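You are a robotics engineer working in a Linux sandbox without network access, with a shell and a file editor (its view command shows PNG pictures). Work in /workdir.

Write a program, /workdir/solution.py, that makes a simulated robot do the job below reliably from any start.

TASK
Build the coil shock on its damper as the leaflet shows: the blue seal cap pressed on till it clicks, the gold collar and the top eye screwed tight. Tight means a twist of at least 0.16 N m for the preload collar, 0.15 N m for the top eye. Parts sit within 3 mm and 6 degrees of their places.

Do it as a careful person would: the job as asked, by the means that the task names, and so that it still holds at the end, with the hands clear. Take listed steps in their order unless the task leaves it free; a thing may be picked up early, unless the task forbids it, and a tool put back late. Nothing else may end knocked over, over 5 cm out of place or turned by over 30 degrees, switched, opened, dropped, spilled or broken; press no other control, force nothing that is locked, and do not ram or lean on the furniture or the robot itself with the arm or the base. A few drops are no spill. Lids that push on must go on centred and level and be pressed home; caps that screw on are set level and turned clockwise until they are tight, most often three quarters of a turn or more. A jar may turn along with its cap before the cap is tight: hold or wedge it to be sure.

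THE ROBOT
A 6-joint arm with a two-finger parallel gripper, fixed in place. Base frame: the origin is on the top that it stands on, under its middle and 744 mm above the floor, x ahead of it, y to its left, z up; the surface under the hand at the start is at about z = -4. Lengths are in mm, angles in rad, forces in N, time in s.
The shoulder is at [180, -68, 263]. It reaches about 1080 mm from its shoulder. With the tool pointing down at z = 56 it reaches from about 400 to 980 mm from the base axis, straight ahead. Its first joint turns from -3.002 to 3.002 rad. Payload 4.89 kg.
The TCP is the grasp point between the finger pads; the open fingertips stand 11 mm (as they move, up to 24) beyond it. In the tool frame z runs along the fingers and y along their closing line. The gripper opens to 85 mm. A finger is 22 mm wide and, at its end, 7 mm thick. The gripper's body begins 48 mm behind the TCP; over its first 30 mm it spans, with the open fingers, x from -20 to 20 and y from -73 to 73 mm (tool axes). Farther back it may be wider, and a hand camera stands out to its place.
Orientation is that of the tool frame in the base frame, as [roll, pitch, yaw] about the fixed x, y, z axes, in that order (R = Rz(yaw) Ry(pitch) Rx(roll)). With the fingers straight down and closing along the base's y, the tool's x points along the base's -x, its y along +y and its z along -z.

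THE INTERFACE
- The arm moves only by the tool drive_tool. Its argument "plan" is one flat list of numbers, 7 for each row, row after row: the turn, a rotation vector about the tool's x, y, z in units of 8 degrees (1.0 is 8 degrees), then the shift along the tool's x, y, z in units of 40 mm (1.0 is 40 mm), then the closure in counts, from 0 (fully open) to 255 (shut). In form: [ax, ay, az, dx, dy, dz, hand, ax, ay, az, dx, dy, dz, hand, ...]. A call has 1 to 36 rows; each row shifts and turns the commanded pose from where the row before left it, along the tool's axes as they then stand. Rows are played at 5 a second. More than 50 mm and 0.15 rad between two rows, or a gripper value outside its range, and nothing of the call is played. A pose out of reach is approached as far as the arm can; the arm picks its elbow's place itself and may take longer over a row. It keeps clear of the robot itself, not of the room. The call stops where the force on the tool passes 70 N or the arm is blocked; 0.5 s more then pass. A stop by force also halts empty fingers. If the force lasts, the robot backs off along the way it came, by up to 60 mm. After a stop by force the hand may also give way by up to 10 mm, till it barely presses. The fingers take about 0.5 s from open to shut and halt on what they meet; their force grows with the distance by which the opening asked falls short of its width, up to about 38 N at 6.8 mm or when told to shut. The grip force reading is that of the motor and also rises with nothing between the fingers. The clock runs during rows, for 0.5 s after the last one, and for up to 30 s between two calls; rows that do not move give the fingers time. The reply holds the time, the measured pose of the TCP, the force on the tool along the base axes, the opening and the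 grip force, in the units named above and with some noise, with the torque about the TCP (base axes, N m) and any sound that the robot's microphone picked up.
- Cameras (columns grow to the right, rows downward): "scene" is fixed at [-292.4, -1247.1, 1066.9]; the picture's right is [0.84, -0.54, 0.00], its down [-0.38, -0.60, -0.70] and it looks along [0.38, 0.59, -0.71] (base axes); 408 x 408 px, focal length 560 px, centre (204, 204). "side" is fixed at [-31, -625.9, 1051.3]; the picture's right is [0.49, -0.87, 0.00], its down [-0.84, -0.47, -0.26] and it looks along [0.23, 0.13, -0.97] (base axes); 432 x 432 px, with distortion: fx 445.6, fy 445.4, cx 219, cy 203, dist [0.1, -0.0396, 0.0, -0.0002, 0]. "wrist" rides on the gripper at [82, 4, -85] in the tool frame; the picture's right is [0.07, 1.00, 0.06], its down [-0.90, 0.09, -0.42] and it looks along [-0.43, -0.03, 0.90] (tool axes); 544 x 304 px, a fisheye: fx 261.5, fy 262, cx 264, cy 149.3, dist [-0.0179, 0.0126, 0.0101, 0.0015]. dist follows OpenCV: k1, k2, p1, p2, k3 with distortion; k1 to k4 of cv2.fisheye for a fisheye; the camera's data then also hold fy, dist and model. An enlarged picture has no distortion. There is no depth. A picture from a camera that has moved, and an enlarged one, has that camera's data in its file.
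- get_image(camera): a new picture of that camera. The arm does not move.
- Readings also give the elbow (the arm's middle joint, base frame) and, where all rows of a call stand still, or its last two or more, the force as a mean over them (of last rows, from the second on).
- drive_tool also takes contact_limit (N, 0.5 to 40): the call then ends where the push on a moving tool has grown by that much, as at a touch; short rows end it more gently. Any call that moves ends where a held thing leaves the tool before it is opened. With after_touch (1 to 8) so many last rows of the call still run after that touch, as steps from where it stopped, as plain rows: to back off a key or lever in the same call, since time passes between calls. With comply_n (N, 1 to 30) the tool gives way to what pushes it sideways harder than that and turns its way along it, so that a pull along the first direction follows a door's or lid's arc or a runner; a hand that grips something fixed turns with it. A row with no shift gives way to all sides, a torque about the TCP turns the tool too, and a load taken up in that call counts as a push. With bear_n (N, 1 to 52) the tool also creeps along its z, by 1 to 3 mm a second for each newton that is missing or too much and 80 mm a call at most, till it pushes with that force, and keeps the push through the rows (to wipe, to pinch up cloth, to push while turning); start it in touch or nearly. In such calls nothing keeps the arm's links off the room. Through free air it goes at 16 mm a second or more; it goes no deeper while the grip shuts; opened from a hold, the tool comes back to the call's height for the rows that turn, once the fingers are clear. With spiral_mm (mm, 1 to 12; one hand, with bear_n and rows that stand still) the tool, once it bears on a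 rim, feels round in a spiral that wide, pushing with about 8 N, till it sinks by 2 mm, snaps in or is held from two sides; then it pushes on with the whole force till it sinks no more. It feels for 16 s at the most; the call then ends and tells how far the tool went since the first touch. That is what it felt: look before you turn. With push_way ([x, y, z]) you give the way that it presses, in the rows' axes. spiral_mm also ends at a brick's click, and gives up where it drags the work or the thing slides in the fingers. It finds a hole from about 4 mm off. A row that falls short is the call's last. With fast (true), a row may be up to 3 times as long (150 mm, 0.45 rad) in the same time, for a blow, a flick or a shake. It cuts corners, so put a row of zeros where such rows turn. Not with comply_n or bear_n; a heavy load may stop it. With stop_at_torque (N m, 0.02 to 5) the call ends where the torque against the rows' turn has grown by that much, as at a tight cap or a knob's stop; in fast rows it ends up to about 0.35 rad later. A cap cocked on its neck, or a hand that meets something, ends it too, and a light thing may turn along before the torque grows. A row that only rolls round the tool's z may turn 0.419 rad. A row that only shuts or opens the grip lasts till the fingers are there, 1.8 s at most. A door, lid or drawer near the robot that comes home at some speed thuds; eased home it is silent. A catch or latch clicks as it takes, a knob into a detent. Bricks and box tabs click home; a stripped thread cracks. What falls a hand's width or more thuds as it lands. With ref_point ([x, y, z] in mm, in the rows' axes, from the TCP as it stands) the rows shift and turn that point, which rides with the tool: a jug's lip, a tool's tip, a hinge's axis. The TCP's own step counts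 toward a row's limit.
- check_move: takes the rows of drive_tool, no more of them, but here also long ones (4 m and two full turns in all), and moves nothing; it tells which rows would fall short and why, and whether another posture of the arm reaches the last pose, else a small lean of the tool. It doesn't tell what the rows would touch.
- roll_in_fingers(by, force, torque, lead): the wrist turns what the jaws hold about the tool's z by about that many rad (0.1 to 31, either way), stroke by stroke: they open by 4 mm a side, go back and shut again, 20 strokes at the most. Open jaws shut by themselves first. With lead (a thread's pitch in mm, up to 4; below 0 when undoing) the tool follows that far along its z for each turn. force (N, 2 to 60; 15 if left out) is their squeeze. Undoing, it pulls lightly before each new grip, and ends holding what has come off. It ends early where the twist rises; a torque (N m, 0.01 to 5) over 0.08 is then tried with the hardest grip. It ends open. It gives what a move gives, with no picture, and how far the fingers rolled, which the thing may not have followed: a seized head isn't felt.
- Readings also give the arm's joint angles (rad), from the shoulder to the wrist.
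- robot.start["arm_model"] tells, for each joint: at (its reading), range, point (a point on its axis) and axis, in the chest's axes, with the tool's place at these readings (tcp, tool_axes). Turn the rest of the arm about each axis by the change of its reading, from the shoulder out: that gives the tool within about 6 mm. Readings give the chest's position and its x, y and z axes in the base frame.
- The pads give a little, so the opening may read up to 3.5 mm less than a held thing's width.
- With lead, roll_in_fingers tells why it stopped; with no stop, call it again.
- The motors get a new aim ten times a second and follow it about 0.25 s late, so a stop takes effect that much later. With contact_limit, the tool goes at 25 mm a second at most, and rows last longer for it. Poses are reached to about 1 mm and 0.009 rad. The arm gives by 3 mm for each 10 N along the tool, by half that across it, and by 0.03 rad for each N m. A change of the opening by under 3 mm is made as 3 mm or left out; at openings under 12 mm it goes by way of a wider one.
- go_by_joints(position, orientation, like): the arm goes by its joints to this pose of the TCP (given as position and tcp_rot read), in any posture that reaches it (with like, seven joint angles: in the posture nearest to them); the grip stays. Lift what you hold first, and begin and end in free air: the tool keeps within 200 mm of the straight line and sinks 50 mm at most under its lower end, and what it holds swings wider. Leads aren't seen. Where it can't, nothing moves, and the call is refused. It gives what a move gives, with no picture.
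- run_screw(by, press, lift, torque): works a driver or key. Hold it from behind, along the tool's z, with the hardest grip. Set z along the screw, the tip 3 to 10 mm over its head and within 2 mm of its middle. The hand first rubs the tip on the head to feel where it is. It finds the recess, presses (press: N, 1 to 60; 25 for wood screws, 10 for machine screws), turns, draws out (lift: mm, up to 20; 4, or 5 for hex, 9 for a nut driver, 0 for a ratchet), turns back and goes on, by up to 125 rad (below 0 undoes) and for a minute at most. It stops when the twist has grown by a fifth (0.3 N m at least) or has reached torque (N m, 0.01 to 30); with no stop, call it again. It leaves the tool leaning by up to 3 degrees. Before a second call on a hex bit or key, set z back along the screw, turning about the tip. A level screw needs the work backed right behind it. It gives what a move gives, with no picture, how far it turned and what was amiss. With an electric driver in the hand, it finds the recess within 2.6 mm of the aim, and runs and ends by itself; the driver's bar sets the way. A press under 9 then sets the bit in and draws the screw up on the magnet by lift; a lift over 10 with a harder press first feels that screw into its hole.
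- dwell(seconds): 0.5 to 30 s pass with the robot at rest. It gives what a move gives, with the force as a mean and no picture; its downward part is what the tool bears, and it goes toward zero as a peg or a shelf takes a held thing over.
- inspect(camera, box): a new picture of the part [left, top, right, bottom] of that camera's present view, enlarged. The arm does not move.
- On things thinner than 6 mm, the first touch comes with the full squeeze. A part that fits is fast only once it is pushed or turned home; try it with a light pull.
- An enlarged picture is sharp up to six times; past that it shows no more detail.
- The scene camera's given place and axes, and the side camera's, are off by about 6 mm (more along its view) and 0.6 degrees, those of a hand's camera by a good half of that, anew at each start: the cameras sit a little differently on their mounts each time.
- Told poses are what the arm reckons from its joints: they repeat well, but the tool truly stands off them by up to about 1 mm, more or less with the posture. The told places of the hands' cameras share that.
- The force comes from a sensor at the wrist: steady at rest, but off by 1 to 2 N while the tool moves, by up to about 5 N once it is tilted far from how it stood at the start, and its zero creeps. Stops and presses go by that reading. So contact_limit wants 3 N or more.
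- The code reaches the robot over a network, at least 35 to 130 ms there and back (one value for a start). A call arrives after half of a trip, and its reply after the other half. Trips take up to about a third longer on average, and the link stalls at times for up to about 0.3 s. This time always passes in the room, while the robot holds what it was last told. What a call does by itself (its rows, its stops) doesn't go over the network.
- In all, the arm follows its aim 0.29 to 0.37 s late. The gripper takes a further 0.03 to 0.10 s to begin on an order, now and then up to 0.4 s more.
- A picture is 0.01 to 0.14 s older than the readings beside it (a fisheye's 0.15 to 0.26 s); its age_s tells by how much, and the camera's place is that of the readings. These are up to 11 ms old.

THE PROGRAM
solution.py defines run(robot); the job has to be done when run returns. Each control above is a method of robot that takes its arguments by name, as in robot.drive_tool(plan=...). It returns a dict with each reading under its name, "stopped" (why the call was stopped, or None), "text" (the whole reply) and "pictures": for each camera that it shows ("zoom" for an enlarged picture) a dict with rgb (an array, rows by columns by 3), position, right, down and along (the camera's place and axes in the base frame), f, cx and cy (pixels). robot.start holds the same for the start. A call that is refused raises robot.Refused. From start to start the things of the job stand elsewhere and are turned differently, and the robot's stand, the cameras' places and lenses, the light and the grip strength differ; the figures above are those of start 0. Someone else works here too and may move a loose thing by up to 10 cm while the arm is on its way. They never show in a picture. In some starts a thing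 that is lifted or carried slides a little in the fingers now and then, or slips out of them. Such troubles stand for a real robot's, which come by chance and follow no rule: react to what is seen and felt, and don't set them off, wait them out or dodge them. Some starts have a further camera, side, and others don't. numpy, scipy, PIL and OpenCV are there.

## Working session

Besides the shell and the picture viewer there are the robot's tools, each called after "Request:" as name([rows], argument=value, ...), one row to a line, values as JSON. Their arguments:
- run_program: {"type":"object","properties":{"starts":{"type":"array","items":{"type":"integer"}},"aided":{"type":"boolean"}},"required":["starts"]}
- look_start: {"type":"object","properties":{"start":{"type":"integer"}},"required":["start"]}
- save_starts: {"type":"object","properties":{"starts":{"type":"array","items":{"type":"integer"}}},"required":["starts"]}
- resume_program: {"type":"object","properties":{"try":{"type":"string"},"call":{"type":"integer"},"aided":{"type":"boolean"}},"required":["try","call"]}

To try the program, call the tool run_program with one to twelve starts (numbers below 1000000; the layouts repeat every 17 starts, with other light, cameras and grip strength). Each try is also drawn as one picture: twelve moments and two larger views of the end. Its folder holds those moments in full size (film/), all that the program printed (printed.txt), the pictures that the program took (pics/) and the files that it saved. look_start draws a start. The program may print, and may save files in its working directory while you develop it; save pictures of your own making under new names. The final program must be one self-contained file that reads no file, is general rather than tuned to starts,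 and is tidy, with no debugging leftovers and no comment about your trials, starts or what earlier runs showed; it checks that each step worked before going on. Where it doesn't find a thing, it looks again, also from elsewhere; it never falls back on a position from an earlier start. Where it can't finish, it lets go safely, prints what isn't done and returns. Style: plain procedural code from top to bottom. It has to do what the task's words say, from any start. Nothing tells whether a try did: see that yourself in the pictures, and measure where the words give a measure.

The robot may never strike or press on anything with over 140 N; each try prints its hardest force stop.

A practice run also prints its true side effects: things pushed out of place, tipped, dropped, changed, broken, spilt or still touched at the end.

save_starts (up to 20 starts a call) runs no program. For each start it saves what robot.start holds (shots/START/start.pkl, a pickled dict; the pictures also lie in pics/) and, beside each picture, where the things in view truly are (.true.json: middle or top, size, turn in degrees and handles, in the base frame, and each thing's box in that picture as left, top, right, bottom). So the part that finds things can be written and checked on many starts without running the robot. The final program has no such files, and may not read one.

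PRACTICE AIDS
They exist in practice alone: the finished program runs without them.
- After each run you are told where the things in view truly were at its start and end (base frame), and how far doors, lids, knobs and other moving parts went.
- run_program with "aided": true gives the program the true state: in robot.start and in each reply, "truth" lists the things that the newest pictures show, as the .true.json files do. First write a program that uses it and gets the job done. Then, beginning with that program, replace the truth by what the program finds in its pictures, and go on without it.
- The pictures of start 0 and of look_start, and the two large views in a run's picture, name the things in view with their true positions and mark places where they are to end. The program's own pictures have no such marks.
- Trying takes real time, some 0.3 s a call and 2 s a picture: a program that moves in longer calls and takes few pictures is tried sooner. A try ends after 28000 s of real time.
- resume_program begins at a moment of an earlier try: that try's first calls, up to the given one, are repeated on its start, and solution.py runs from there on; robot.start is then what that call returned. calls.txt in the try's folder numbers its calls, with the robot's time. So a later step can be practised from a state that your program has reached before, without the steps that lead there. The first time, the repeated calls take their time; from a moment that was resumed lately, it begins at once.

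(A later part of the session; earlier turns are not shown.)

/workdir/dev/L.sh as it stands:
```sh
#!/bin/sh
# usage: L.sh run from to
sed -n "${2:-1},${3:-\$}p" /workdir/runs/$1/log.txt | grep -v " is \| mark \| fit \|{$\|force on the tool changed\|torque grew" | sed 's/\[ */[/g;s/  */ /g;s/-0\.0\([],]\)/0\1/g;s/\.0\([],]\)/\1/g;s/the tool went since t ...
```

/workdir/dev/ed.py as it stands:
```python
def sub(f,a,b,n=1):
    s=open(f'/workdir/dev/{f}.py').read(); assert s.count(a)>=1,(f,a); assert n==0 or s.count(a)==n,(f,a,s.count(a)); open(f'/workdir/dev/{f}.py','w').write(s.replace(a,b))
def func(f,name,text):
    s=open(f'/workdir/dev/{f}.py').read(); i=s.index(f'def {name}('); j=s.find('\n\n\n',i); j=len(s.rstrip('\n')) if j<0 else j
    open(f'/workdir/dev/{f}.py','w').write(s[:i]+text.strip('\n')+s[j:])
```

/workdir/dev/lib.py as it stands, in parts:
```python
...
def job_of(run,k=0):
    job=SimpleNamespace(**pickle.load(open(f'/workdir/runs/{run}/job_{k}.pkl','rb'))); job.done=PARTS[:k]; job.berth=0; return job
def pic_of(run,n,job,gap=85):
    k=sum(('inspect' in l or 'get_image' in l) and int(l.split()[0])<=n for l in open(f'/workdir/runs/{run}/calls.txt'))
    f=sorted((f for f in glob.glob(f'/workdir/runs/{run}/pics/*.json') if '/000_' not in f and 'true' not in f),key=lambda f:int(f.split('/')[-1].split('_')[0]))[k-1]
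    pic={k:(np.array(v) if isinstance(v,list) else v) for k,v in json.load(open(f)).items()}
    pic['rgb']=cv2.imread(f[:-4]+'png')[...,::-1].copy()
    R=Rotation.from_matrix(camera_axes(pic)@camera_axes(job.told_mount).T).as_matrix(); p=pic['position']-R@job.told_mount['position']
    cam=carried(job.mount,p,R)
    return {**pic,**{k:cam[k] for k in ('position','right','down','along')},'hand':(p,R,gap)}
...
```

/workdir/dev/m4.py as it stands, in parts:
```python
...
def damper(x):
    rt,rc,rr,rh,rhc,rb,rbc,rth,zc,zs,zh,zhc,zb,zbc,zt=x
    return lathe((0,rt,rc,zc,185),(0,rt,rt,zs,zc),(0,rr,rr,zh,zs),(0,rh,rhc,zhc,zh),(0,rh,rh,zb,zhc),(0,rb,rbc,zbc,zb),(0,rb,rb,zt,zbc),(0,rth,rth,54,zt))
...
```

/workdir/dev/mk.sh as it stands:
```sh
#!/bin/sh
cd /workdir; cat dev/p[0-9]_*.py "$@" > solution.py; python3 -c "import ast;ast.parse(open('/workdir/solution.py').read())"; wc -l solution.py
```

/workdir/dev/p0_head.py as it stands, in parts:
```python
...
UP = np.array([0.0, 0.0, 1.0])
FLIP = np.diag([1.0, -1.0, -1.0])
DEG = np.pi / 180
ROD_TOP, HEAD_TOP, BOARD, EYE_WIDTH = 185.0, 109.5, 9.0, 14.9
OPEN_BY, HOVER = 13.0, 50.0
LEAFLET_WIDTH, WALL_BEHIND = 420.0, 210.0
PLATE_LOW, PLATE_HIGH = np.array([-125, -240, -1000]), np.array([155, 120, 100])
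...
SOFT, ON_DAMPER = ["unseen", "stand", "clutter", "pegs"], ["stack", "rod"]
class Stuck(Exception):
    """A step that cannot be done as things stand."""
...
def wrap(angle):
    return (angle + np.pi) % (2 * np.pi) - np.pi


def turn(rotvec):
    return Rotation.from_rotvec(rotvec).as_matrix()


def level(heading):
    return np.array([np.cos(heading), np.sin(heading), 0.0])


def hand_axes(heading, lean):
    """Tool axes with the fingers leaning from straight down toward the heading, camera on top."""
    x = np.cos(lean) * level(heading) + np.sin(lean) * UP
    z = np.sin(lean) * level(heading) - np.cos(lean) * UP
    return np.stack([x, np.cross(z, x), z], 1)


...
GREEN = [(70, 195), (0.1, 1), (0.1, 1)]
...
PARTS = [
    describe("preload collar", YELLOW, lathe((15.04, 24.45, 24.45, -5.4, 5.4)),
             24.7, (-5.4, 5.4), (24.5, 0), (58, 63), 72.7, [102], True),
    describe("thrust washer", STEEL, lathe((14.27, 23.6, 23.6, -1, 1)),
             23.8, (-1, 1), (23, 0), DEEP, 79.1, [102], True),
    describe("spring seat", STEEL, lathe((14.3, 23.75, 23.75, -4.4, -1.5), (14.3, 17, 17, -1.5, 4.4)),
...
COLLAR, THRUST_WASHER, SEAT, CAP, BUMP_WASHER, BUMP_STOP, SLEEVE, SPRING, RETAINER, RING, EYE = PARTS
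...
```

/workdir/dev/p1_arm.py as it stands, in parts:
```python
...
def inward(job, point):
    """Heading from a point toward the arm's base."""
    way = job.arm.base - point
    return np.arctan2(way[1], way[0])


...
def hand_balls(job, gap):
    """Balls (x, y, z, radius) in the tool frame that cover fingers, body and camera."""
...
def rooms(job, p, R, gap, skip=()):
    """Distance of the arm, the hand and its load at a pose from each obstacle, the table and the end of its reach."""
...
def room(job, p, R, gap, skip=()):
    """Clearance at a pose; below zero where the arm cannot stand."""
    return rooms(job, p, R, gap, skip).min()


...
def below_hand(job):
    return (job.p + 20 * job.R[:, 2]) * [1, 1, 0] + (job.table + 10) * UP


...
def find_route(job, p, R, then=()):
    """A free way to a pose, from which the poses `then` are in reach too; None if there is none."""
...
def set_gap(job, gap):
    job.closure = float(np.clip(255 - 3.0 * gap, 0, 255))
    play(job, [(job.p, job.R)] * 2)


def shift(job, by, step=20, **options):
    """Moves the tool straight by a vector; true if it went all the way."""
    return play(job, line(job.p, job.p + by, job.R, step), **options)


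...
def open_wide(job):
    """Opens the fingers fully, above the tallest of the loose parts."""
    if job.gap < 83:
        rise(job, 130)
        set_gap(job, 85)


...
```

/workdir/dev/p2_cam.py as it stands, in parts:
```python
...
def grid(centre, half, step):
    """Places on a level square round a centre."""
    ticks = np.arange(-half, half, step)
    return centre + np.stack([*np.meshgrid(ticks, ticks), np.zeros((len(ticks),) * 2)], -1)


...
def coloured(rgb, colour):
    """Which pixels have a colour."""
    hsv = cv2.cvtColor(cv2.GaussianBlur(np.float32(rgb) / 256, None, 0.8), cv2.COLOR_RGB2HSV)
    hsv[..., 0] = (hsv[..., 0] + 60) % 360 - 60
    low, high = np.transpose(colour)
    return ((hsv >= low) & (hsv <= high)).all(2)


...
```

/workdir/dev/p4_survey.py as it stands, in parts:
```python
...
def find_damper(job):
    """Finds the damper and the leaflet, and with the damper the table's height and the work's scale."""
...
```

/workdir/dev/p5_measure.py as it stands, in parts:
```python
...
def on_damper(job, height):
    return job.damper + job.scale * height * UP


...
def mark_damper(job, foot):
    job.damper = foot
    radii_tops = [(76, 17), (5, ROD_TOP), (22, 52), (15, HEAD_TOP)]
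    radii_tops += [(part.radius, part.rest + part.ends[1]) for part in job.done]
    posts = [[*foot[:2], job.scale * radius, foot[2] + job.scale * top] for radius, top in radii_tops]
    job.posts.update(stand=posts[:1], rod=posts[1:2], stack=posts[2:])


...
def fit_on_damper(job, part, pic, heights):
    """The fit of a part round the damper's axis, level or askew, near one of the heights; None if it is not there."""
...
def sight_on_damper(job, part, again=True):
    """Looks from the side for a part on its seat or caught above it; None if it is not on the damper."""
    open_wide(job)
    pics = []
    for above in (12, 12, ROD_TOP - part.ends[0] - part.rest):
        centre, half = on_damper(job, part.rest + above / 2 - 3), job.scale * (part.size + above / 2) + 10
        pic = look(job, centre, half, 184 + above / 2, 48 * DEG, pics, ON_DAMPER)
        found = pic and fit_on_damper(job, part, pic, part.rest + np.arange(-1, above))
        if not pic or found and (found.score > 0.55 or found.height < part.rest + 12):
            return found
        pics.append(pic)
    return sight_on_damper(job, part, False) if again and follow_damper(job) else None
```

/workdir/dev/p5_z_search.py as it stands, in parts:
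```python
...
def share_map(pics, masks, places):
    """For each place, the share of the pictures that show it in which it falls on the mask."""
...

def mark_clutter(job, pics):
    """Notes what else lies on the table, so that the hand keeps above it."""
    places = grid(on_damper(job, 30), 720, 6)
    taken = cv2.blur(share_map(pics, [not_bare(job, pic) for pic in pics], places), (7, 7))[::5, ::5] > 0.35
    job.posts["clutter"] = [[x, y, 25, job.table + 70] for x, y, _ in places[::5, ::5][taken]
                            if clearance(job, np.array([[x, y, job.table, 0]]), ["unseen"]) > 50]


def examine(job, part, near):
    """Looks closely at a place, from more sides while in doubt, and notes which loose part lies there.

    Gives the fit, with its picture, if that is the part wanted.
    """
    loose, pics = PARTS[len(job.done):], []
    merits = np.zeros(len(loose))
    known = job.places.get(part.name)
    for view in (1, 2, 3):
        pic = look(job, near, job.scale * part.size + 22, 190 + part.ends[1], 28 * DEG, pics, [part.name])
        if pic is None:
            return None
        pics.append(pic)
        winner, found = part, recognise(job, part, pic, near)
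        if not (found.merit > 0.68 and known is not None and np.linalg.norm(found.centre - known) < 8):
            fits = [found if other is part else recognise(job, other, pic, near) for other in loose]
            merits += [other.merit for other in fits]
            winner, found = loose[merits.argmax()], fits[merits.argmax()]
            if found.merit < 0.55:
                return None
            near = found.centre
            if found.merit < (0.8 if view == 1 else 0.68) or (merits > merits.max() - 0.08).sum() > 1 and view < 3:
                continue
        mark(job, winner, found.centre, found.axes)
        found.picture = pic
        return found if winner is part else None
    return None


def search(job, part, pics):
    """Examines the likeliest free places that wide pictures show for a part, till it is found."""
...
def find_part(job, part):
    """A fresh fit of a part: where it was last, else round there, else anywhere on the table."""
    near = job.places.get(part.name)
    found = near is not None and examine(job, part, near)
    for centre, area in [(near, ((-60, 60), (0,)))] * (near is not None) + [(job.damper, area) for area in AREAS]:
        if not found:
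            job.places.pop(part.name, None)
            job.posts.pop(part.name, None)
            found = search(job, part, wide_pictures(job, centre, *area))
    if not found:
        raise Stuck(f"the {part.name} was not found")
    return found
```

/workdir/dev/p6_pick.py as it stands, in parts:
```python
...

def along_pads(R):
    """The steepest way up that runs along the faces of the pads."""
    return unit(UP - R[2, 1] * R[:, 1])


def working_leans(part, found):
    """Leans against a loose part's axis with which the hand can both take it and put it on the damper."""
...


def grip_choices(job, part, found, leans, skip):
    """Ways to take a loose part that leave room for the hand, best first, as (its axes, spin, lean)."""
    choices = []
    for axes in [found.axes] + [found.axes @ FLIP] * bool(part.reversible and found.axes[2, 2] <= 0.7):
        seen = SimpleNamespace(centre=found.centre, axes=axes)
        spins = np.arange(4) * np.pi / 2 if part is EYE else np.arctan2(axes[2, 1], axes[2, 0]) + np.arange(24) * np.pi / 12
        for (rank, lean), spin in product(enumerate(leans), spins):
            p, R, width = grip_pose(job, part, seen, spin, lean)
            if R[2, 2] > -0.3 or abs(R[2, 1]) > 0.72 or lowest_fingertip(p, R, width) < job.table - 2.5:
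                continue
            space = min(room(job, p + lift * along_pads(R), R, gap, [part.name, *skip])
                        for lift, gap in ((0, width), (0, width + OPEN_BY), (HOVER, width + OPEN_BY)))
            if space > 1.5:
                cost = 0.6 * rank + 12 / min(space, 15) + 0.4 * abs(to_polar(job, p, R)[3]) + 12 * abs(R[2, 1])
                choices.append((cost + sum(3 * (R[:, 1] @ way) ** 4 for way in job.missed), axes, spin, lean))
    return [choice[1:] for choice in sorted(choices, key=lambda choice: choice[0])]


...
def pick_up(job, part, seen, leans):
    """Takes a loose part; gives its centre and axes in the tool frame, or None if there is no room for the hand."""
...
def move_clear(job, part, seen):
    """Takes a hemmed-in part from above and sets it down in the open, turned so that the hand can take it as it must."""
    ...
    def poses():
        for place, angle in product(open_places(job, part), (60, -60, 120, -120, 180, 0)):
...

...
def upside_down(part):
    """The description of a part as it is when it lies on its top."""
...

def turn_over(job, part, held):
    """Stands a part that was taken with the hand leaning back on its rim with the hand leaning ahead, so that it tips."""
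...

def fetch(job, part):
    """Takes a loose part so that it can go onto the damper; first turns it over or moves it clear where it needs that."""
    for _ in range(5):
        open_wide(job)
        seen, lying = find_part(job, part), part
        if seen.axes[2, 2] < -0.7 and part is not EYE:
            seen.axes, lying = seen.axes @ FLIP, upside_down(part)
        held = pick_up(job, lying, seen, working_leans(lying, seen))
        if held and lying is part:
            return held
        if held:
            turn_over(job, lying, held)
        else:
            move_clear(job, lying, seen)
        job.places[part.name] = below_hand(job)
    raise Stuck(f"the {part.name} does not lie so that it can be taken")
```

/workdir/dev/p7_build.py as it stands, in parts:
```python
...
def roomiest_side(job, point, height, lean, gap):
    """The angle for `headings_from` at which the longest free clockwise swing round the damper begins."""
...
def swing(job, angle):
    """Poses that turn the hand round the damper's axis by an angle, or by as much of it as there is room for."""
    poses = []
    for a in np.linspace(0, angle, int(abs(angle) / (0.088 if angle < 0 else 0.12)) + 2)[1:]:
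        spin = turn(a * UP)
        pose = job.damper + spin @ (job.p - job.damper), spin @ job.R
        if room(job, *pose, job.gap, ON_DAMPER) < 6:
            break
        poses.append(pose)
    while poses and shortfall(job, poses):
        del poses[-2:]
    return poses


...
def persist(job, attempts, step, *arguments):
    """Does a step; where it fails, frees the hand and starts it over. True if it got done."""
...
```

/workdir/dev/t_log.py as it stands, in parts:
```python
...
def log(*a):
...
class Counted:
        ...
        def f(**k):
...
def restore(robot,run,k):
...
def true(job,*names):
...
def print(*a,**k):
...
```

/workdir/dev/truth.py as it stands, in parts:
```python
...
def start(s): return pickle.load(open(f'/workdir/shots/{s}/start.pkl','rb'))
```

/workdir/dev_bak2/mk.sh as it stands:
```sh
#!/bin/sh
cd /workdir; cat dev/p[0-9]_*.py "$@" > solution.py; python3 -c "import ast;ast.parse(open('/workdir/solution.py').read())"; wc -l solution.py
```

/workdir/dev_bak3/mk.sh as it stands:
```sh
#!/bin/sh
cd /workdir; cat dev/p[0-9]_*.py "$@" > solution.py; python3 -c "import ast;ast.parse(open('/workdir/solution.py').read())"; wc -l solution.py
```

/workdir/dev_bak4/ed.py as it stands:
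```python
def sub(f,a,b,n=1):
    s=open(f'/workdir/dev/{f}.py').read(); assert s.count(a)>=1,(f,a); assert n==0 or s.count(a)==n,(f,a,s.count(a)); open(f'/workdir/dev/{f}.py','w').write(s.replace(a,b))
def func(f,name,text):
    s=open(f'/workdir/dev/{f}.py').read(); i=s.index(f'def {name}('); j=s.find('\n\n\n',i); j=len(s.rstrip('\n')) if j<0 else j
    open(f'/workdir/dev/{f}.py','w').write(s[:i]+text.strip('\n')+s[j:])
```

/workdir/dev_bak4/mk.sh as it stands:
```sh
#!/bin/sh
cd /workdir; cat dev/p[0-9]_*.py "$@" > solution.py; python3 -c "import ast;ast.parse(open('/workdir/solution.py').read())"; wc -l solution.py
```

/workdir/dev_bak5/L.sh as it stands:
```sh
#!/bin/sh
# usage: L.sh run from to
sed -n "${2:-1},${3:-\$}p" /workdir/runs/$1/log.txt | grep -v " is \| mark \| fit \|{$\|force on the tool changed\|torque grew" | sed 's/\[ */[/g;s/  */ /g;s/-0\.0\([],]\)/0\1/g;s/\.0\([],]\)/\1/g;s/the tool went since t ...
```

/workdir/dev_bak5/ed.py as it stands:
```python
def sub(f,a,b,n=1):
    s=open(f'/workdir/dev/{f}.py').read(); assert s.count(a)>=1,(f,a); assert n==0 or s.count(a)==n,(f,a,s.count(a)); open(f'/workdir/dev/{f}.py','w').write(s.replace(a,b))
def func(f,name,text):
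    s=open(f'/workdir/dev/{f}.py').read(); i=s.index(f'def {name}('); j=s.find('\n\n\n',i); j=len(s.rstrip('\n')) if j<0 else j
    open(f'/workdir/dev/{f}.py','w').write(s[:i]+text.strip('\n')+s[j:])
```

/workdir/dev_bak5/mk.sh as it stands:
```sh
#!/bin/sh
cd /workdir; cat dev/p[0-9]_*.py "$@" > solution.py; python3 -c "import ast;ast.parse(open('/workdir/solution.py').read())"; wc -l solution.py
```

```bash
cd /workdir/dev && python3 - <<'E'
from ed import *
sub('p0_head','''OPEN_BY, HOVER = 13.0, 50.0
''','''STAND_CORNER = np.array([59.5, 44.5, 17.0])
OPEN_BY, HOVER = 13.0, 50.0
''')
sub('p5_measure','radii_tops = [(76, 17), (5, ROD_TOP)','radii_tops = [(76, STAND_CORNER[2]), (5, ROD_TOP)')
sub('p5_z_search','''def examine(job, part, near):''','''def mark_stand(job, pics):
    """Notes how the damper's oblong stand is turned."""
    turns = turn(np.outer(np.arange(0, 180, 2) * DEG, UP))
    top = grid(np.array([0.05, 0.05, 1]), 1, 0.1).reshape(-1, 3) * job.scale * STAND_CORNER
    green = share_map(pics, [coloured(pic["rgb"], GREEN) for pic in pics], job.damper + top @ turns.transpose(0, 2, 1))
    job.stand_axes = turns[green.mean(1).argmax()]


def examine(job, part, near):''')
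sub('p5_z_search','''    mark_clutter(job, pics)
    del''','''    mark_clutter(job, pics)
    mark_stand(job, pics)
    del''')
sub('p5_z_search','''    if not found:
        raise Stuck(f"the {part.name} was not found")''','''    if not found:
        job.maybe_on = True
        raise Stuck(f"the {part.name} was not found")''')
sub('p6_pick','''def along_pads(R):''','''def into_stand(job, p, R, gap):
    """How deep the hand would reach into the damper's stand, or a thin layer round it."""
    balls = hand_balls(job, gap)
    local = np.abs((p + balls[:, :3] @ R.T - job.damper) @ job.stand_axes)
    return max(0, (balls[:, 3] + 2 + (job.scale * STAND_CORNER - local).min(1)).max())


def along_pads(R):''')
sub('p6_pick','''                choices.append((cost + sum(3 * (R[:, 1] @ way) ** 4 for way in job.missed), axes, spin, lean))
''','''                cost += 3 * into_stand(job, p, R, width + OPEN_BY) + sum(3 * (R[:, 1] @ way) ** 4 for way in job.missed)
                choices.append((cost, axes, spin, lean))
''')
func('p6_pick','fetch','''
def fetch(job, part):
    """Takes a loose part so that it can go onto the damper.

    One that lies on its top is turned over first, and one that is hemmed in or often missed is moved clear.
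    """
    for _ in range(5):
        open_wide(job)
        seen, lying = find_part(job, part), part
        if seen.axes[2, 2] < -0.7 and part is not EYE:
            seen.axes, lying = seen.axes @ FLIP, upside_down(part)
        held = len(job.missed) % 5 < 3 and pick_up(job, lying, seen, working_leans(lying, seen))
        if held and lying is part:
            return held
        if held:
            turn_over(job, lying, held)
        else:
            move_clear(job, lying, seen)
        job.places[part.name], job.missed = below_hand(job), []
    raise Stuck(f"the {part.name} does not lie so that it can be taken")
''')
sub('p5_measure','''        found = pic and fit_on_damper(job, part, pic, part.rest + np.arange(-1, above))
        if not pic or found and (found.score > 0.55 or found.height < part.rest + 12):
''','''        if not pic:
            raise Stuck("there is no way to a view of the damper")
        found = fit_on_damper(job, part, pic, part.rest + np.arange(-1, above))
        if found and (found.score > 0.55 or found.height < part.rest + 12):
''')
E
cat > /tmp/s.py <<'E'
exec(open('/workdir/dev/lib.py').read())
runs=[f.split('/')[-2] for f in sorted(glob.glob('/workdir/runs/04[0-8]_*/job_0.pkl'))]
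for run in runs:
    job=job_of(run); L=open(f'/workdir/runs/{run}/log.txt').read()
    m=re.search(r"#(\d+) +find_damper.*'yaw': (-?[\d.]+)",L)
    a=int(re.search(r"#(\d+) +find_damper",L).group(1)); b=int(re.search(r"#(\d+) +search",L).group(1))
    ns=[int(l.split()[0]) for l in open(f'/workdir/runs/{run}/calls.txt') if 'inspect' in l and a<int(l.split()[0])<=b]
    pics=[pic_of(run,n,job) for n in ns]; mark_stand(job,pics)
    est=np.arctan2(job.stand_axes[1,0],job.stand_axes[0,0])/DEG
    print(run,int(run.split('start')[1])%17,len(pics),round(est),m and round((est-float(m.group(2))+90)%180-90),end=' | ')
E
python3 /tmp/s.py
```

```text
040_start73 5 8 56 0 | 040_start86 1 8 80 0 | 040_start87 2 8 80 -1 | 040_start88 3 8 12 -1 | 040_start89 4 8 30 1 | 040_start90 5 8 56 0 | 040_start91 6 8 68 2 | 040_start92 7 8 54 -1 | 040_start93 8 8 122 0 | 040_start94 9 8 62 0 | 040_start95 10 8 118 1 | 040_start96 11 8 8 0 | Traceback (most recent call last):
  File "/tmp/s.py", line 6, in <module>
    a=int(re.search(r"#(\d+) +find_damper",L).group(1)); b=int(re.search(r"#(\d+) +search",L).group(1))
          ^^^^^^^^^^^^^^^^^^^^^^^^^^^^^^^^^^^^^^^^^
AttributeError: 'NoneType' object has no attribute 'group'
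```

```bash
cd /workdir && sed -i 's#04\[0-8\]_\*#044_*#' /tmp/s.py && python3 /tmp/s.py; nproc; cat > /tmp/t.py <<'E'
exec(open('/workdir/dev/lib.py').read())
import sys
from multiprocessing import Pool
def shortfall(job,poses): return ""
new=to_polar
def old(job,p,R):
    a=new(job,p,R); a[3]=wrap(a[3]); return a
def one(run):
    global to_polar
    job=job_of(run); job.load=[]; job.gap=85; rng=np.random.default_rng(1); out=[]; n=0; olds=0
    R0=hand_axes(inward(job,job.damper),62*DEG); goals=[]
    for h in (0,60,-60,30,-30,90,-90):
        R=hand_axes(inward(job,job.damper)+h*DEG,62*DEG); ray=np.sin(48*DEG)*level(inward(job,job.damper)+h*DEG)-np.cos(48*DEG)*UP
        p=on_damper(job,200)-190*ray-R@job.mount['position']
        if room(job,p,R,85)>25: goals.append((p,R))
    cases=[]
    for lean in (0,22,54,65,80,90,100):
        for h in range(-180,180,12):
            R=hand_axes(inward(job,job.damper)+h*DEG,lean*DEG); z=75 if lean==54 else 200
            p=on_damper(job,z)-R@[0,0,14]
            if room(job,p,R,40,ON_DAMPER)>6: cases.append((('damper',lean,h),p+10*UP-70*R[:,2],R))
    for _ in range(150):
        name=rng.choice(list(job.places)); lean=rng.choice([-40,0,22,54,75]); h=int(rng.uniform(-180,180))
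        R=hand_axes(inward(job,job.places[name])+h*DEG,lean*DEG); p=job.places[name]-R@[0,0,14]+12*UP
        if min(room(job,p+k*UP,R,60,[name]) for k in (0,50))>1.5: cases.append(((name,lean,h),p+50*UP,R))
    for tag,p,R in cases:
        job.p,job.R=p.copy(),R; job.p[2]=max(p[2],job.table+130); n+=1
        to_polar=new
        if not any(find_route(job,*g) for g in goals[:4]): out.append((tag,to_polar(job,p,R)[3].round(2),round(room(job,job.p,R,85)),round(rooms(job,job.p,R,85)[-1])))
        if abs(new(job,p,R)[3])>np.pi:
            to_polar=old; olds+=not any(find_route(job,*g) for g in goals[:4])
    return run,n,len(goals),olds,out
runs=[f.split('/')[-2] for f in sorted(glob.glob('/workdir/runs/04[04]_*/job_0.pkl'))]
runs=list({int(r.split('start')[1])%17:r for r in runs}.values())
with Pool(4) as P:
    for r in P.imap(one,runs): print(str(r).replace('np.float64','').replace('np.str_','').replace('np.int64','')[:420])
E
OMP_NUM_THREADS=1 timeout 560 python3 /tmp/t.py
```

```text
044_start100 15 8 110 3 | 044_start101 16 8 82 -1 | 044_start102 0 8 176 1 | 044_start103 1 8 82 2 | 044_start104 2 8 82 1 | 044_start105 3 8 12 -1 | 044_start106 4 8 32 3 | 044_start109 7 8 54 -1 | 044_start110 8 8 126 4 | 044_start97 12 8 96 0 | 044_start98 13 8 118 1 | 044_start99 14 8 166 2 | 2
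('040_start90', 189, 2, 0, [])
('044_start103', 209, 6, 0, [])
('044_start104', 245, 6, 1, [])
('044_start105', 233, 7, 0, [])
('044_start106', 211, 4, 2, [])
('040_start91', 214, 3, 0, [])
('044_start109', 225, 6, 2, [(('damper', 65, -168), (-2.89), -1650, -1650)])
('044_start110', 209, 6, 1, [])
('040_start94', 188, 6, 3, [])
('040_start95', 205, 6, 1, [(('damper', 65, -144), (-2.37), -19, 420)])
('040_start96', 228, 6, 0, [(('damper', 65, -156), (-2.65), -64, -64)])
('044_start100', 222, 4, 1, [])
('044_start101', 182, 5, 0, [])
('044_start102', 206, 5, 0, [])
('044_start97', 224, 5, 2, [])
('044_start98', 215, 4, 0, [])
('044_start99', 193, 5, 1, [((('rebound ring'), (-40), -6), (-0.11), 15, 1494)])
```

```bash
cd /workdir/dev && python3 - <<'E'
from ed import *
func('p7_build','let_go','''
def way_out(R):
    """The shift that draws a hand with these axes back from the damper."""
    return 10 * UP - 70 * R[:, 2]


def let_go(job):
    """Opens the fingers and draws the hand back from the damper."""
    job.load = []
    set_gap(job, job.gap + OPEN_BY)
    shift(job, way_out(job.R))
''')
sub('p7_build','''    while poses and shortfall(job, poses):
''','''    while poses and room(job, poses[-1][0] + way_out(poses[-1][1]), poses[-1][1], job.gap, ON_DAMPER) < 0:
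        poses.pop()
    while poses and shortfall(job, poses):
''')
sub('p7_build','''or by as much of it as there is room for."""''','''or by as much as leaves room and a way out."""''')
E
cat > /tmp/u.py <<'E'
exec(open('/workdir/dev/lib.py').read())
def shortfall(job,poses): return ""
W=way_out
runs=[f.split('/')[-2] for f in sorted(glob.glob('/workdir/runs/04[04]_*/job_0.pkl'))]
for k,run in sorted({int(r.split('start')[1])%17:r for r in runs}.items()):
    job=job_of(run); job.load=[]; o=[]
    for lean,z,gap,pt,ang in ((58,72.7,62,[-7,0,14],1.3),(60,200,25,[0,0,14],1.2),(70,200,25,[0,0,14],1.2)):
        job.gap=gap
        if z>100:
            for p in PARTS: job.posts.pop(p.name,None)
        side=roomiest_side(job,np.array(pt),z,lean*DEG,gap); r=[]
        for way_out in (lambda R:0,W):
            job.R=hand_axes(inward(job,job.damper)+side*DEG,lean*DEG); job.p=on_damper(job,z)-job.R@pt
            if z<100:
                s=swing(job,(105-side)*DEG)
                if s: job.p,job.R=s[-1]
            r.append(len(swing(job,-ang*np.pi))*5)
        o.append((side,*r))
    print(k,o)
E
python3 /tmp/u.py
```

```text
0 [(75, 175, 175), (75, 135, 135), (75, 140, 140)]
1 [(75, 195, 185), (75, 150, 145), (75, 150, 150)]
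2 [(75, 235, 235), (75, 215, 210), (75, 215, 205)]
3 [(75, 235, 235), (75, 215, 215), (75, 215, 215)]
4 [(75, 235, 235), (75, 215, 215), (75, 215, 215)]
5 [(75, 200, 190), (75, 150, 150), (75, 155, 155)]
6 [(75, 235, 220), (75, 215, 180), (75, 205, 175)]
7 [(75, 225, 205), (75, 190, 170), (75, 180, 165)]
8 [(75, 190, 185), (75, 155, 145), (75, 150, 150)]
9 [(75, 190, 180), (75, 145, 140), (75, 145, 145)]
10 [(75, 195, 190), (75, 165, 155), (75, 160, 155)]
11 [(75, 235, 235), (75, 215, 200), (75, 210, 195)]
12 [(75, 215, 195), (75, 175, 160), (75, 165, 160)]
13 [(15, 155, 155), (75, 215, 215), (15, 190, 165)]
14 [(75, 170, 165), (75, 120, 120), (75, 130, 130)]
15 [(75, 225, 215), (75, 190, 180), (75, 190, 175)]
16 [(75, 165, 160), (75, 125, 125), (75, 125, 125)]
```

```bash
cd /workdir && cat > dev/t_a.py <<'E'
def run(robot):
    if robot.start['t']<1000:
        job=restore(robot,'048_start218','2'); job.stand_axes=turn(-16*DEG*UP)
        for p in PARTS[:3]: job.posts.pop(p.name,None)
        mark_damper(job,job.damper)
        job.places[SEAT.name]=np.array([85,-590,0.]); job.missed=[level(8*DEG)]*3
        print(persist(job,8,install,SEAT)); print(true(job,'spring seat'))
    else:
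        job=restore(robot,'048_start223','10'); job.stand_axes=turn(-99*DEG*UP); job.maybe_on=True
        for p in PARTS: job.posts.pop(p.name,None)
        mark_damper(job,job.damper); print(to_polar(job,job.p,job.R)[3:]/DEG)
        print(persist(job,8,install,EYE)); print(true(job,'top eye'))
E
dev/mk.sh dev/t_log.py dev/t_a.py
```

```text
1888 solution.py
```

Request:
resume_program(try="047_start218", call=524, aided=true)

```text
start 218: the program ran to its end; ended at 900 s after 102 calls; force stops 0; side effects: none; picture: runs/051_start218/film.png
truly, at the start (base frame, mm): shock damper middle [136.0, -519.0, 87.0], turned -16.0 degrees; thrust washer middle [294.0, -379.0, 13.0], turned 79.0 degrees; spring seat middle [60.0, -819.0, 4.0], turned 7.0 degrees; bump washer middle [70.0, -767.0, 13.0], turned -109.0 degrees; bump stop middle [145.0, -324.0, 9.0], turned -144.0 degrees; dust sleeve middle [200.0, -627.0, 31.0], turned 173.0 degrees; coil spring middle [238.0, -227.0, 41.0], turned -3.0 degrees; spring retainer middle [223.0, -408.0, 4.0], turned -28.0 degrees; rebound ring middle [54.0, -685.0, 4.0], turned 85.0 degrees; preload collar middle [245.0, -777.0, 13.0], turned 175.0 degrees; seal cap middle [341.0, -239.0, 5.0], turned -161.0 degrees; top eye middle [129.0, -830.0, 6.0], turned 28.0 degrees; spring board middle [220.0, -312.0, 3.0], turned -100.0 degrees; shock leaflet middle [526.0, -532.0, 124.0], turned -102.0 degrees; wiping cloth middle [299.0, -24.0, 11.0], its own corners [[334.0, -1.0, -8.0], [366.0, -81.0, -8.0], [219.0, -74.0, -8.0], [273.0, 104.0, -8.0]], 29% lying open
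truly, at the end (base frame, mm): shock damper middle [136.0, -518.0, 87.0], turned -17.0 degrees; thrust washer middle [136.0, -517.0, 73.0], turned 61.0 degrees; spring seat middle [136.0, -517.0, 78.0], turned -105.0 degrees; bump stop middle [145.0, -324.0, 9.0], turned -144.0 degrees; dust sleeve middle [200.0, -627.0, 31.0], turned 172.0 degrees; coil spring middle [238.0, -227.0, 41.0], turned -3.0 degrees; spring retainer middle [223.0, -408.0, 4.0], turned -28.0 degrees; rebound ring middle [55.0, -685.0, 4.0], turned 85.0 degrees; preload collar middle [136.0, -518.0, 66.0], turned 154.0 degrees; seal cap middle [341.0, -239.0, 5.0], turned -161.0 degrees; collar board middle [163.0, -719.0, 3.0], turned -93.0 degrees; spring board middle [220.0, -312.0, 3.0], turned -100.0 degrees; shock leaflet middle [526.0, -532.0, 124.0], turned -102.0 degrees; teal club shirt middle [229.0, -1033.0, 26.0], its own corners (two of the hem, then the upper outer ends) [[292.0, -1020.0, -8.0], [234.0, -1057.0, -8.0], [126.0, -1004.0, -8.0], [212.0, -990.0, -8.0]], the middle of its top edge [217.0, -1009.0, 68.0], 17% lying open
True
[('g seat', [136.0, -517.0, 78.0], -105.0, 0)]
```

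Request:
resume_program(try="047_start223", call=1022, aided=true)

```text
start 223: the program ran to its end; ended at 1701 s after 163 calls; force stops 0; side effects: none; picture: runs/052_start223/film.png
truly, at the start (base frame, mm): shock damper middle [414.0, -389.0, 93.0], turned -99.0 degrees; thrust washer middle [483.0, -185.0, 24.0], turned 103.0 degrees; spring seat middle [396.0, -255.0, 14.0], turned 141.0 degrees; bump washer middle [385.0, -650.0, 24.0], turned 67.0 degrees; bump stop middle [495.0, -232.0, 19.0], turned -177.0 degrees; dust sleeve middle [555.0, -557.0, 40.0], turned 161.0 degrees; coil spring middle [477.0, -73.0, 50.0], turned 132.0 degrees; spring retainer middle [432.0, -594.0, 14.0], turned -31.0 degrees; rebound ring middle [414.0, -702.0, 14.0], turned 93.0 degrees; preload collar middle [546.0, -660.0, 24.0], turned 17.0 degrees; seal cap middle [312.0, -188.0, 15.0], turned -66.0 degrees; top eye middle [388.0, -544.0, 19.0], turned -122.0 degrees; collar board middle [472.0, -602.0, 13.0], turned -94.0 degrees
truly, at the end (base frame, mm): shock damper middle [414.0, -389.0, 93.0], turned -99.0 degrees; thrust washer middle [414.0, -389.0, 79.0], turned 100.0 degrees; spring seat middle [414.0, -389.0, 84.0], turned 96.0 degrees; bump washer middle [414.0, -389.0, 115.0], turned 26.0 degrees; bump stop middle [414.0, -389.0, 125.0], turned -158.0 degrees; dust sleeve middle [414.0, -389.0, 120.0], turned 164.0 degrees; coil spring middle [414.0, -389.0, 123.0], turned 99.0 degrees; spring retainer middle [414.0, -389.0, 164.0], turned -36.0 degrees; rebound ring middle [414.0, -390.0, 173.0], turned 100.0 degrees; preload collar middle [414.0, -389.0, 73.0], turned -26.0 degrees; seal cap middle [414.0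, -389.0, 109.0], turned -81.0 degrees; top eye middle [414.0, -389.0, 195.0], turned -86.0 degrees; collar board middle [472.0, -602.0, 13.0], turned -94.0 degrees; shock leaflet middle [717.0, -272.0, 133.0], turned -77.0 degrees; spring board middle [393.0, -154.0, 13.0], turned -75.0 degrees; teal club shirt middle [660.0, -823.0, 35.0], its own corners (two of the hem, then the upper outer ends) [[712.0, -784.0, 1.0], [674.0, -842.0, 1.0], [554.0, -838.0, 1.0], [627.0, -791.0, 1.0]], the middle of its top edge [639.0, -805.0, 77.0], 17% lying open
[-181.5   -0.4   59.8]
True
[('op eye', [414.0, -389.0, 195.0], -86.0, 0)]
```

```bash
cd /workdir && dev/L.sh 051_start218 | head -30; dev/mk.sh dev/t_log.py
```

```text
 737 #1 === INSTALL 2 spring seat real 2 cpu 0
 739 #4 } examine -> <[87.8 -578.2 -2.2] ax[0, 0, -1] score=0.84 merit=0.97 f001> 
 751 #6 hover spring seat <[87.8 -578.2 -2.2] ax[0, 0, 1] score=0.84 merit=0.97 f001> .. -> [.. 6.54 0.00] head 148 lean 1 gap 85.2
 771 #22 } pick_up -> <[0.1 -0. 18. ] ax[0.01, 0, -1]> head 147 lean 1 gap 47.6
 780 #27 set_down <generator object move_clear.<locals>.poses at 0x7ff3ed91cc20> -> True 
 780 #27 } move_clear -> None head 77 lean 1 gap 60.5
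 784 #32 } examine -> <[244.1 -775.5 13.5] ax[0, -0.01, -1] score=0.89 merit=0.98 f003> TRUE [245, -777, 12] yaw -176.0 tilt 180
 795 #34 hover spring seat <[244.1 -775.5 13.5] ax[0, 0.01, 1] score=0.89 merit=0.98 f003> [-0.7 -0.6 -0.5] -> [.. 2.39 -0.73] head -56 lean -43 gap 85.2
 816 #52 weigh -> 0.45 
 817 #53 } pick_up -> <[9.2 -0. 19.9] ax[-0.67, 0, -0.74]> head -56 lean -43 gap 47.6
 831 #59 set_down <generator object turn_over.<locals>.<genexpr> at 0x7ff3edd3ef20> -> True 
 831 #59 turn_over spring seat <[9.2 -0. 19.9] ax[-0.67, 0, -0.74]> -> None 
 836 #64 } examine -> <[232.6 -784. 14.5] ax[-0.3, -0.16, 0.94] score=0.91 merit=1.05 f005> TRUE [234, -784, 12] yaw 7.0 tilt 20
 850 #67 hover spring seat <[232.6 -784. 14.5] ax[-0.3, -0.16, 0.94] score=0.91 merit=1.05 f005> [0.9 0.8 0.7 0.6] -> [.. 6.02 0.94] head 106 lean 34 gap 85.2
 866 #80 weigh -> 0.80 
 868 #81 } pick_up -> <[-11.2 -0. 22.7] ax[0.81, 0, -0.59]> head 106 lean 36 gap 34.8
 872 #83 carry_to_rod spring seat <[-11.2 -0. 22.7] ax[0.81, 0, -0.59]> 0 -> None head -0 lean 54 gap 34.8
 872 #84 } sight_held -> <[-11.1 -0.2 22.8] ax[0.81, 0, -0.59] score=0.77 f010> head -0 lean 54 gap 34.8
 872 #85 sight_rod -> True [136.4 -517.5 -6.2]
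 881 #88 sink [-14.7 -0.2 25.4] 106 4 5 -> True [-0.6 0.9] z 105.8
 885 #90 sink [-14.7 -0.2 25.4] 98.00 0.60 -> True [0. -0.7] z 98.5
 886 #91 sink [-14.7 -0.2 25.4] 86.10 4 5 -> True [0.1 -0.7] z 85.8
 893 #95 sink [-14.7 -0.2 25.4] 78.10 0.60 -> True [0.2 -0.8] z 78.8
 893 #95 } lower_onto_rod -> True landed -1.3 F [2.2, 2.2, 2.8]
 899 #101 } sight_on_damper -> <[136. -518.3 79.5] ax[0, -0.01, 1] score=0.80 height=83.85 f013> TRUE [136, -517, 78] yaw -105.0 tilt 0
 899 #101 >>> True
 899 #102 >>> [('g seat', [136, -517, 78], -105, 0)]
1876 solution.py
```

```bash
cd /workdir && dev/mk.sh && grep -c "log(\|pickle\|truth" solution.py; awk 'length>125' solution.py | wc -l; python3 -m pyflakes solution.py 2>&1 | head
```

```text
1785 solution.py
2
0
python3.13: No module named pyflakes
```

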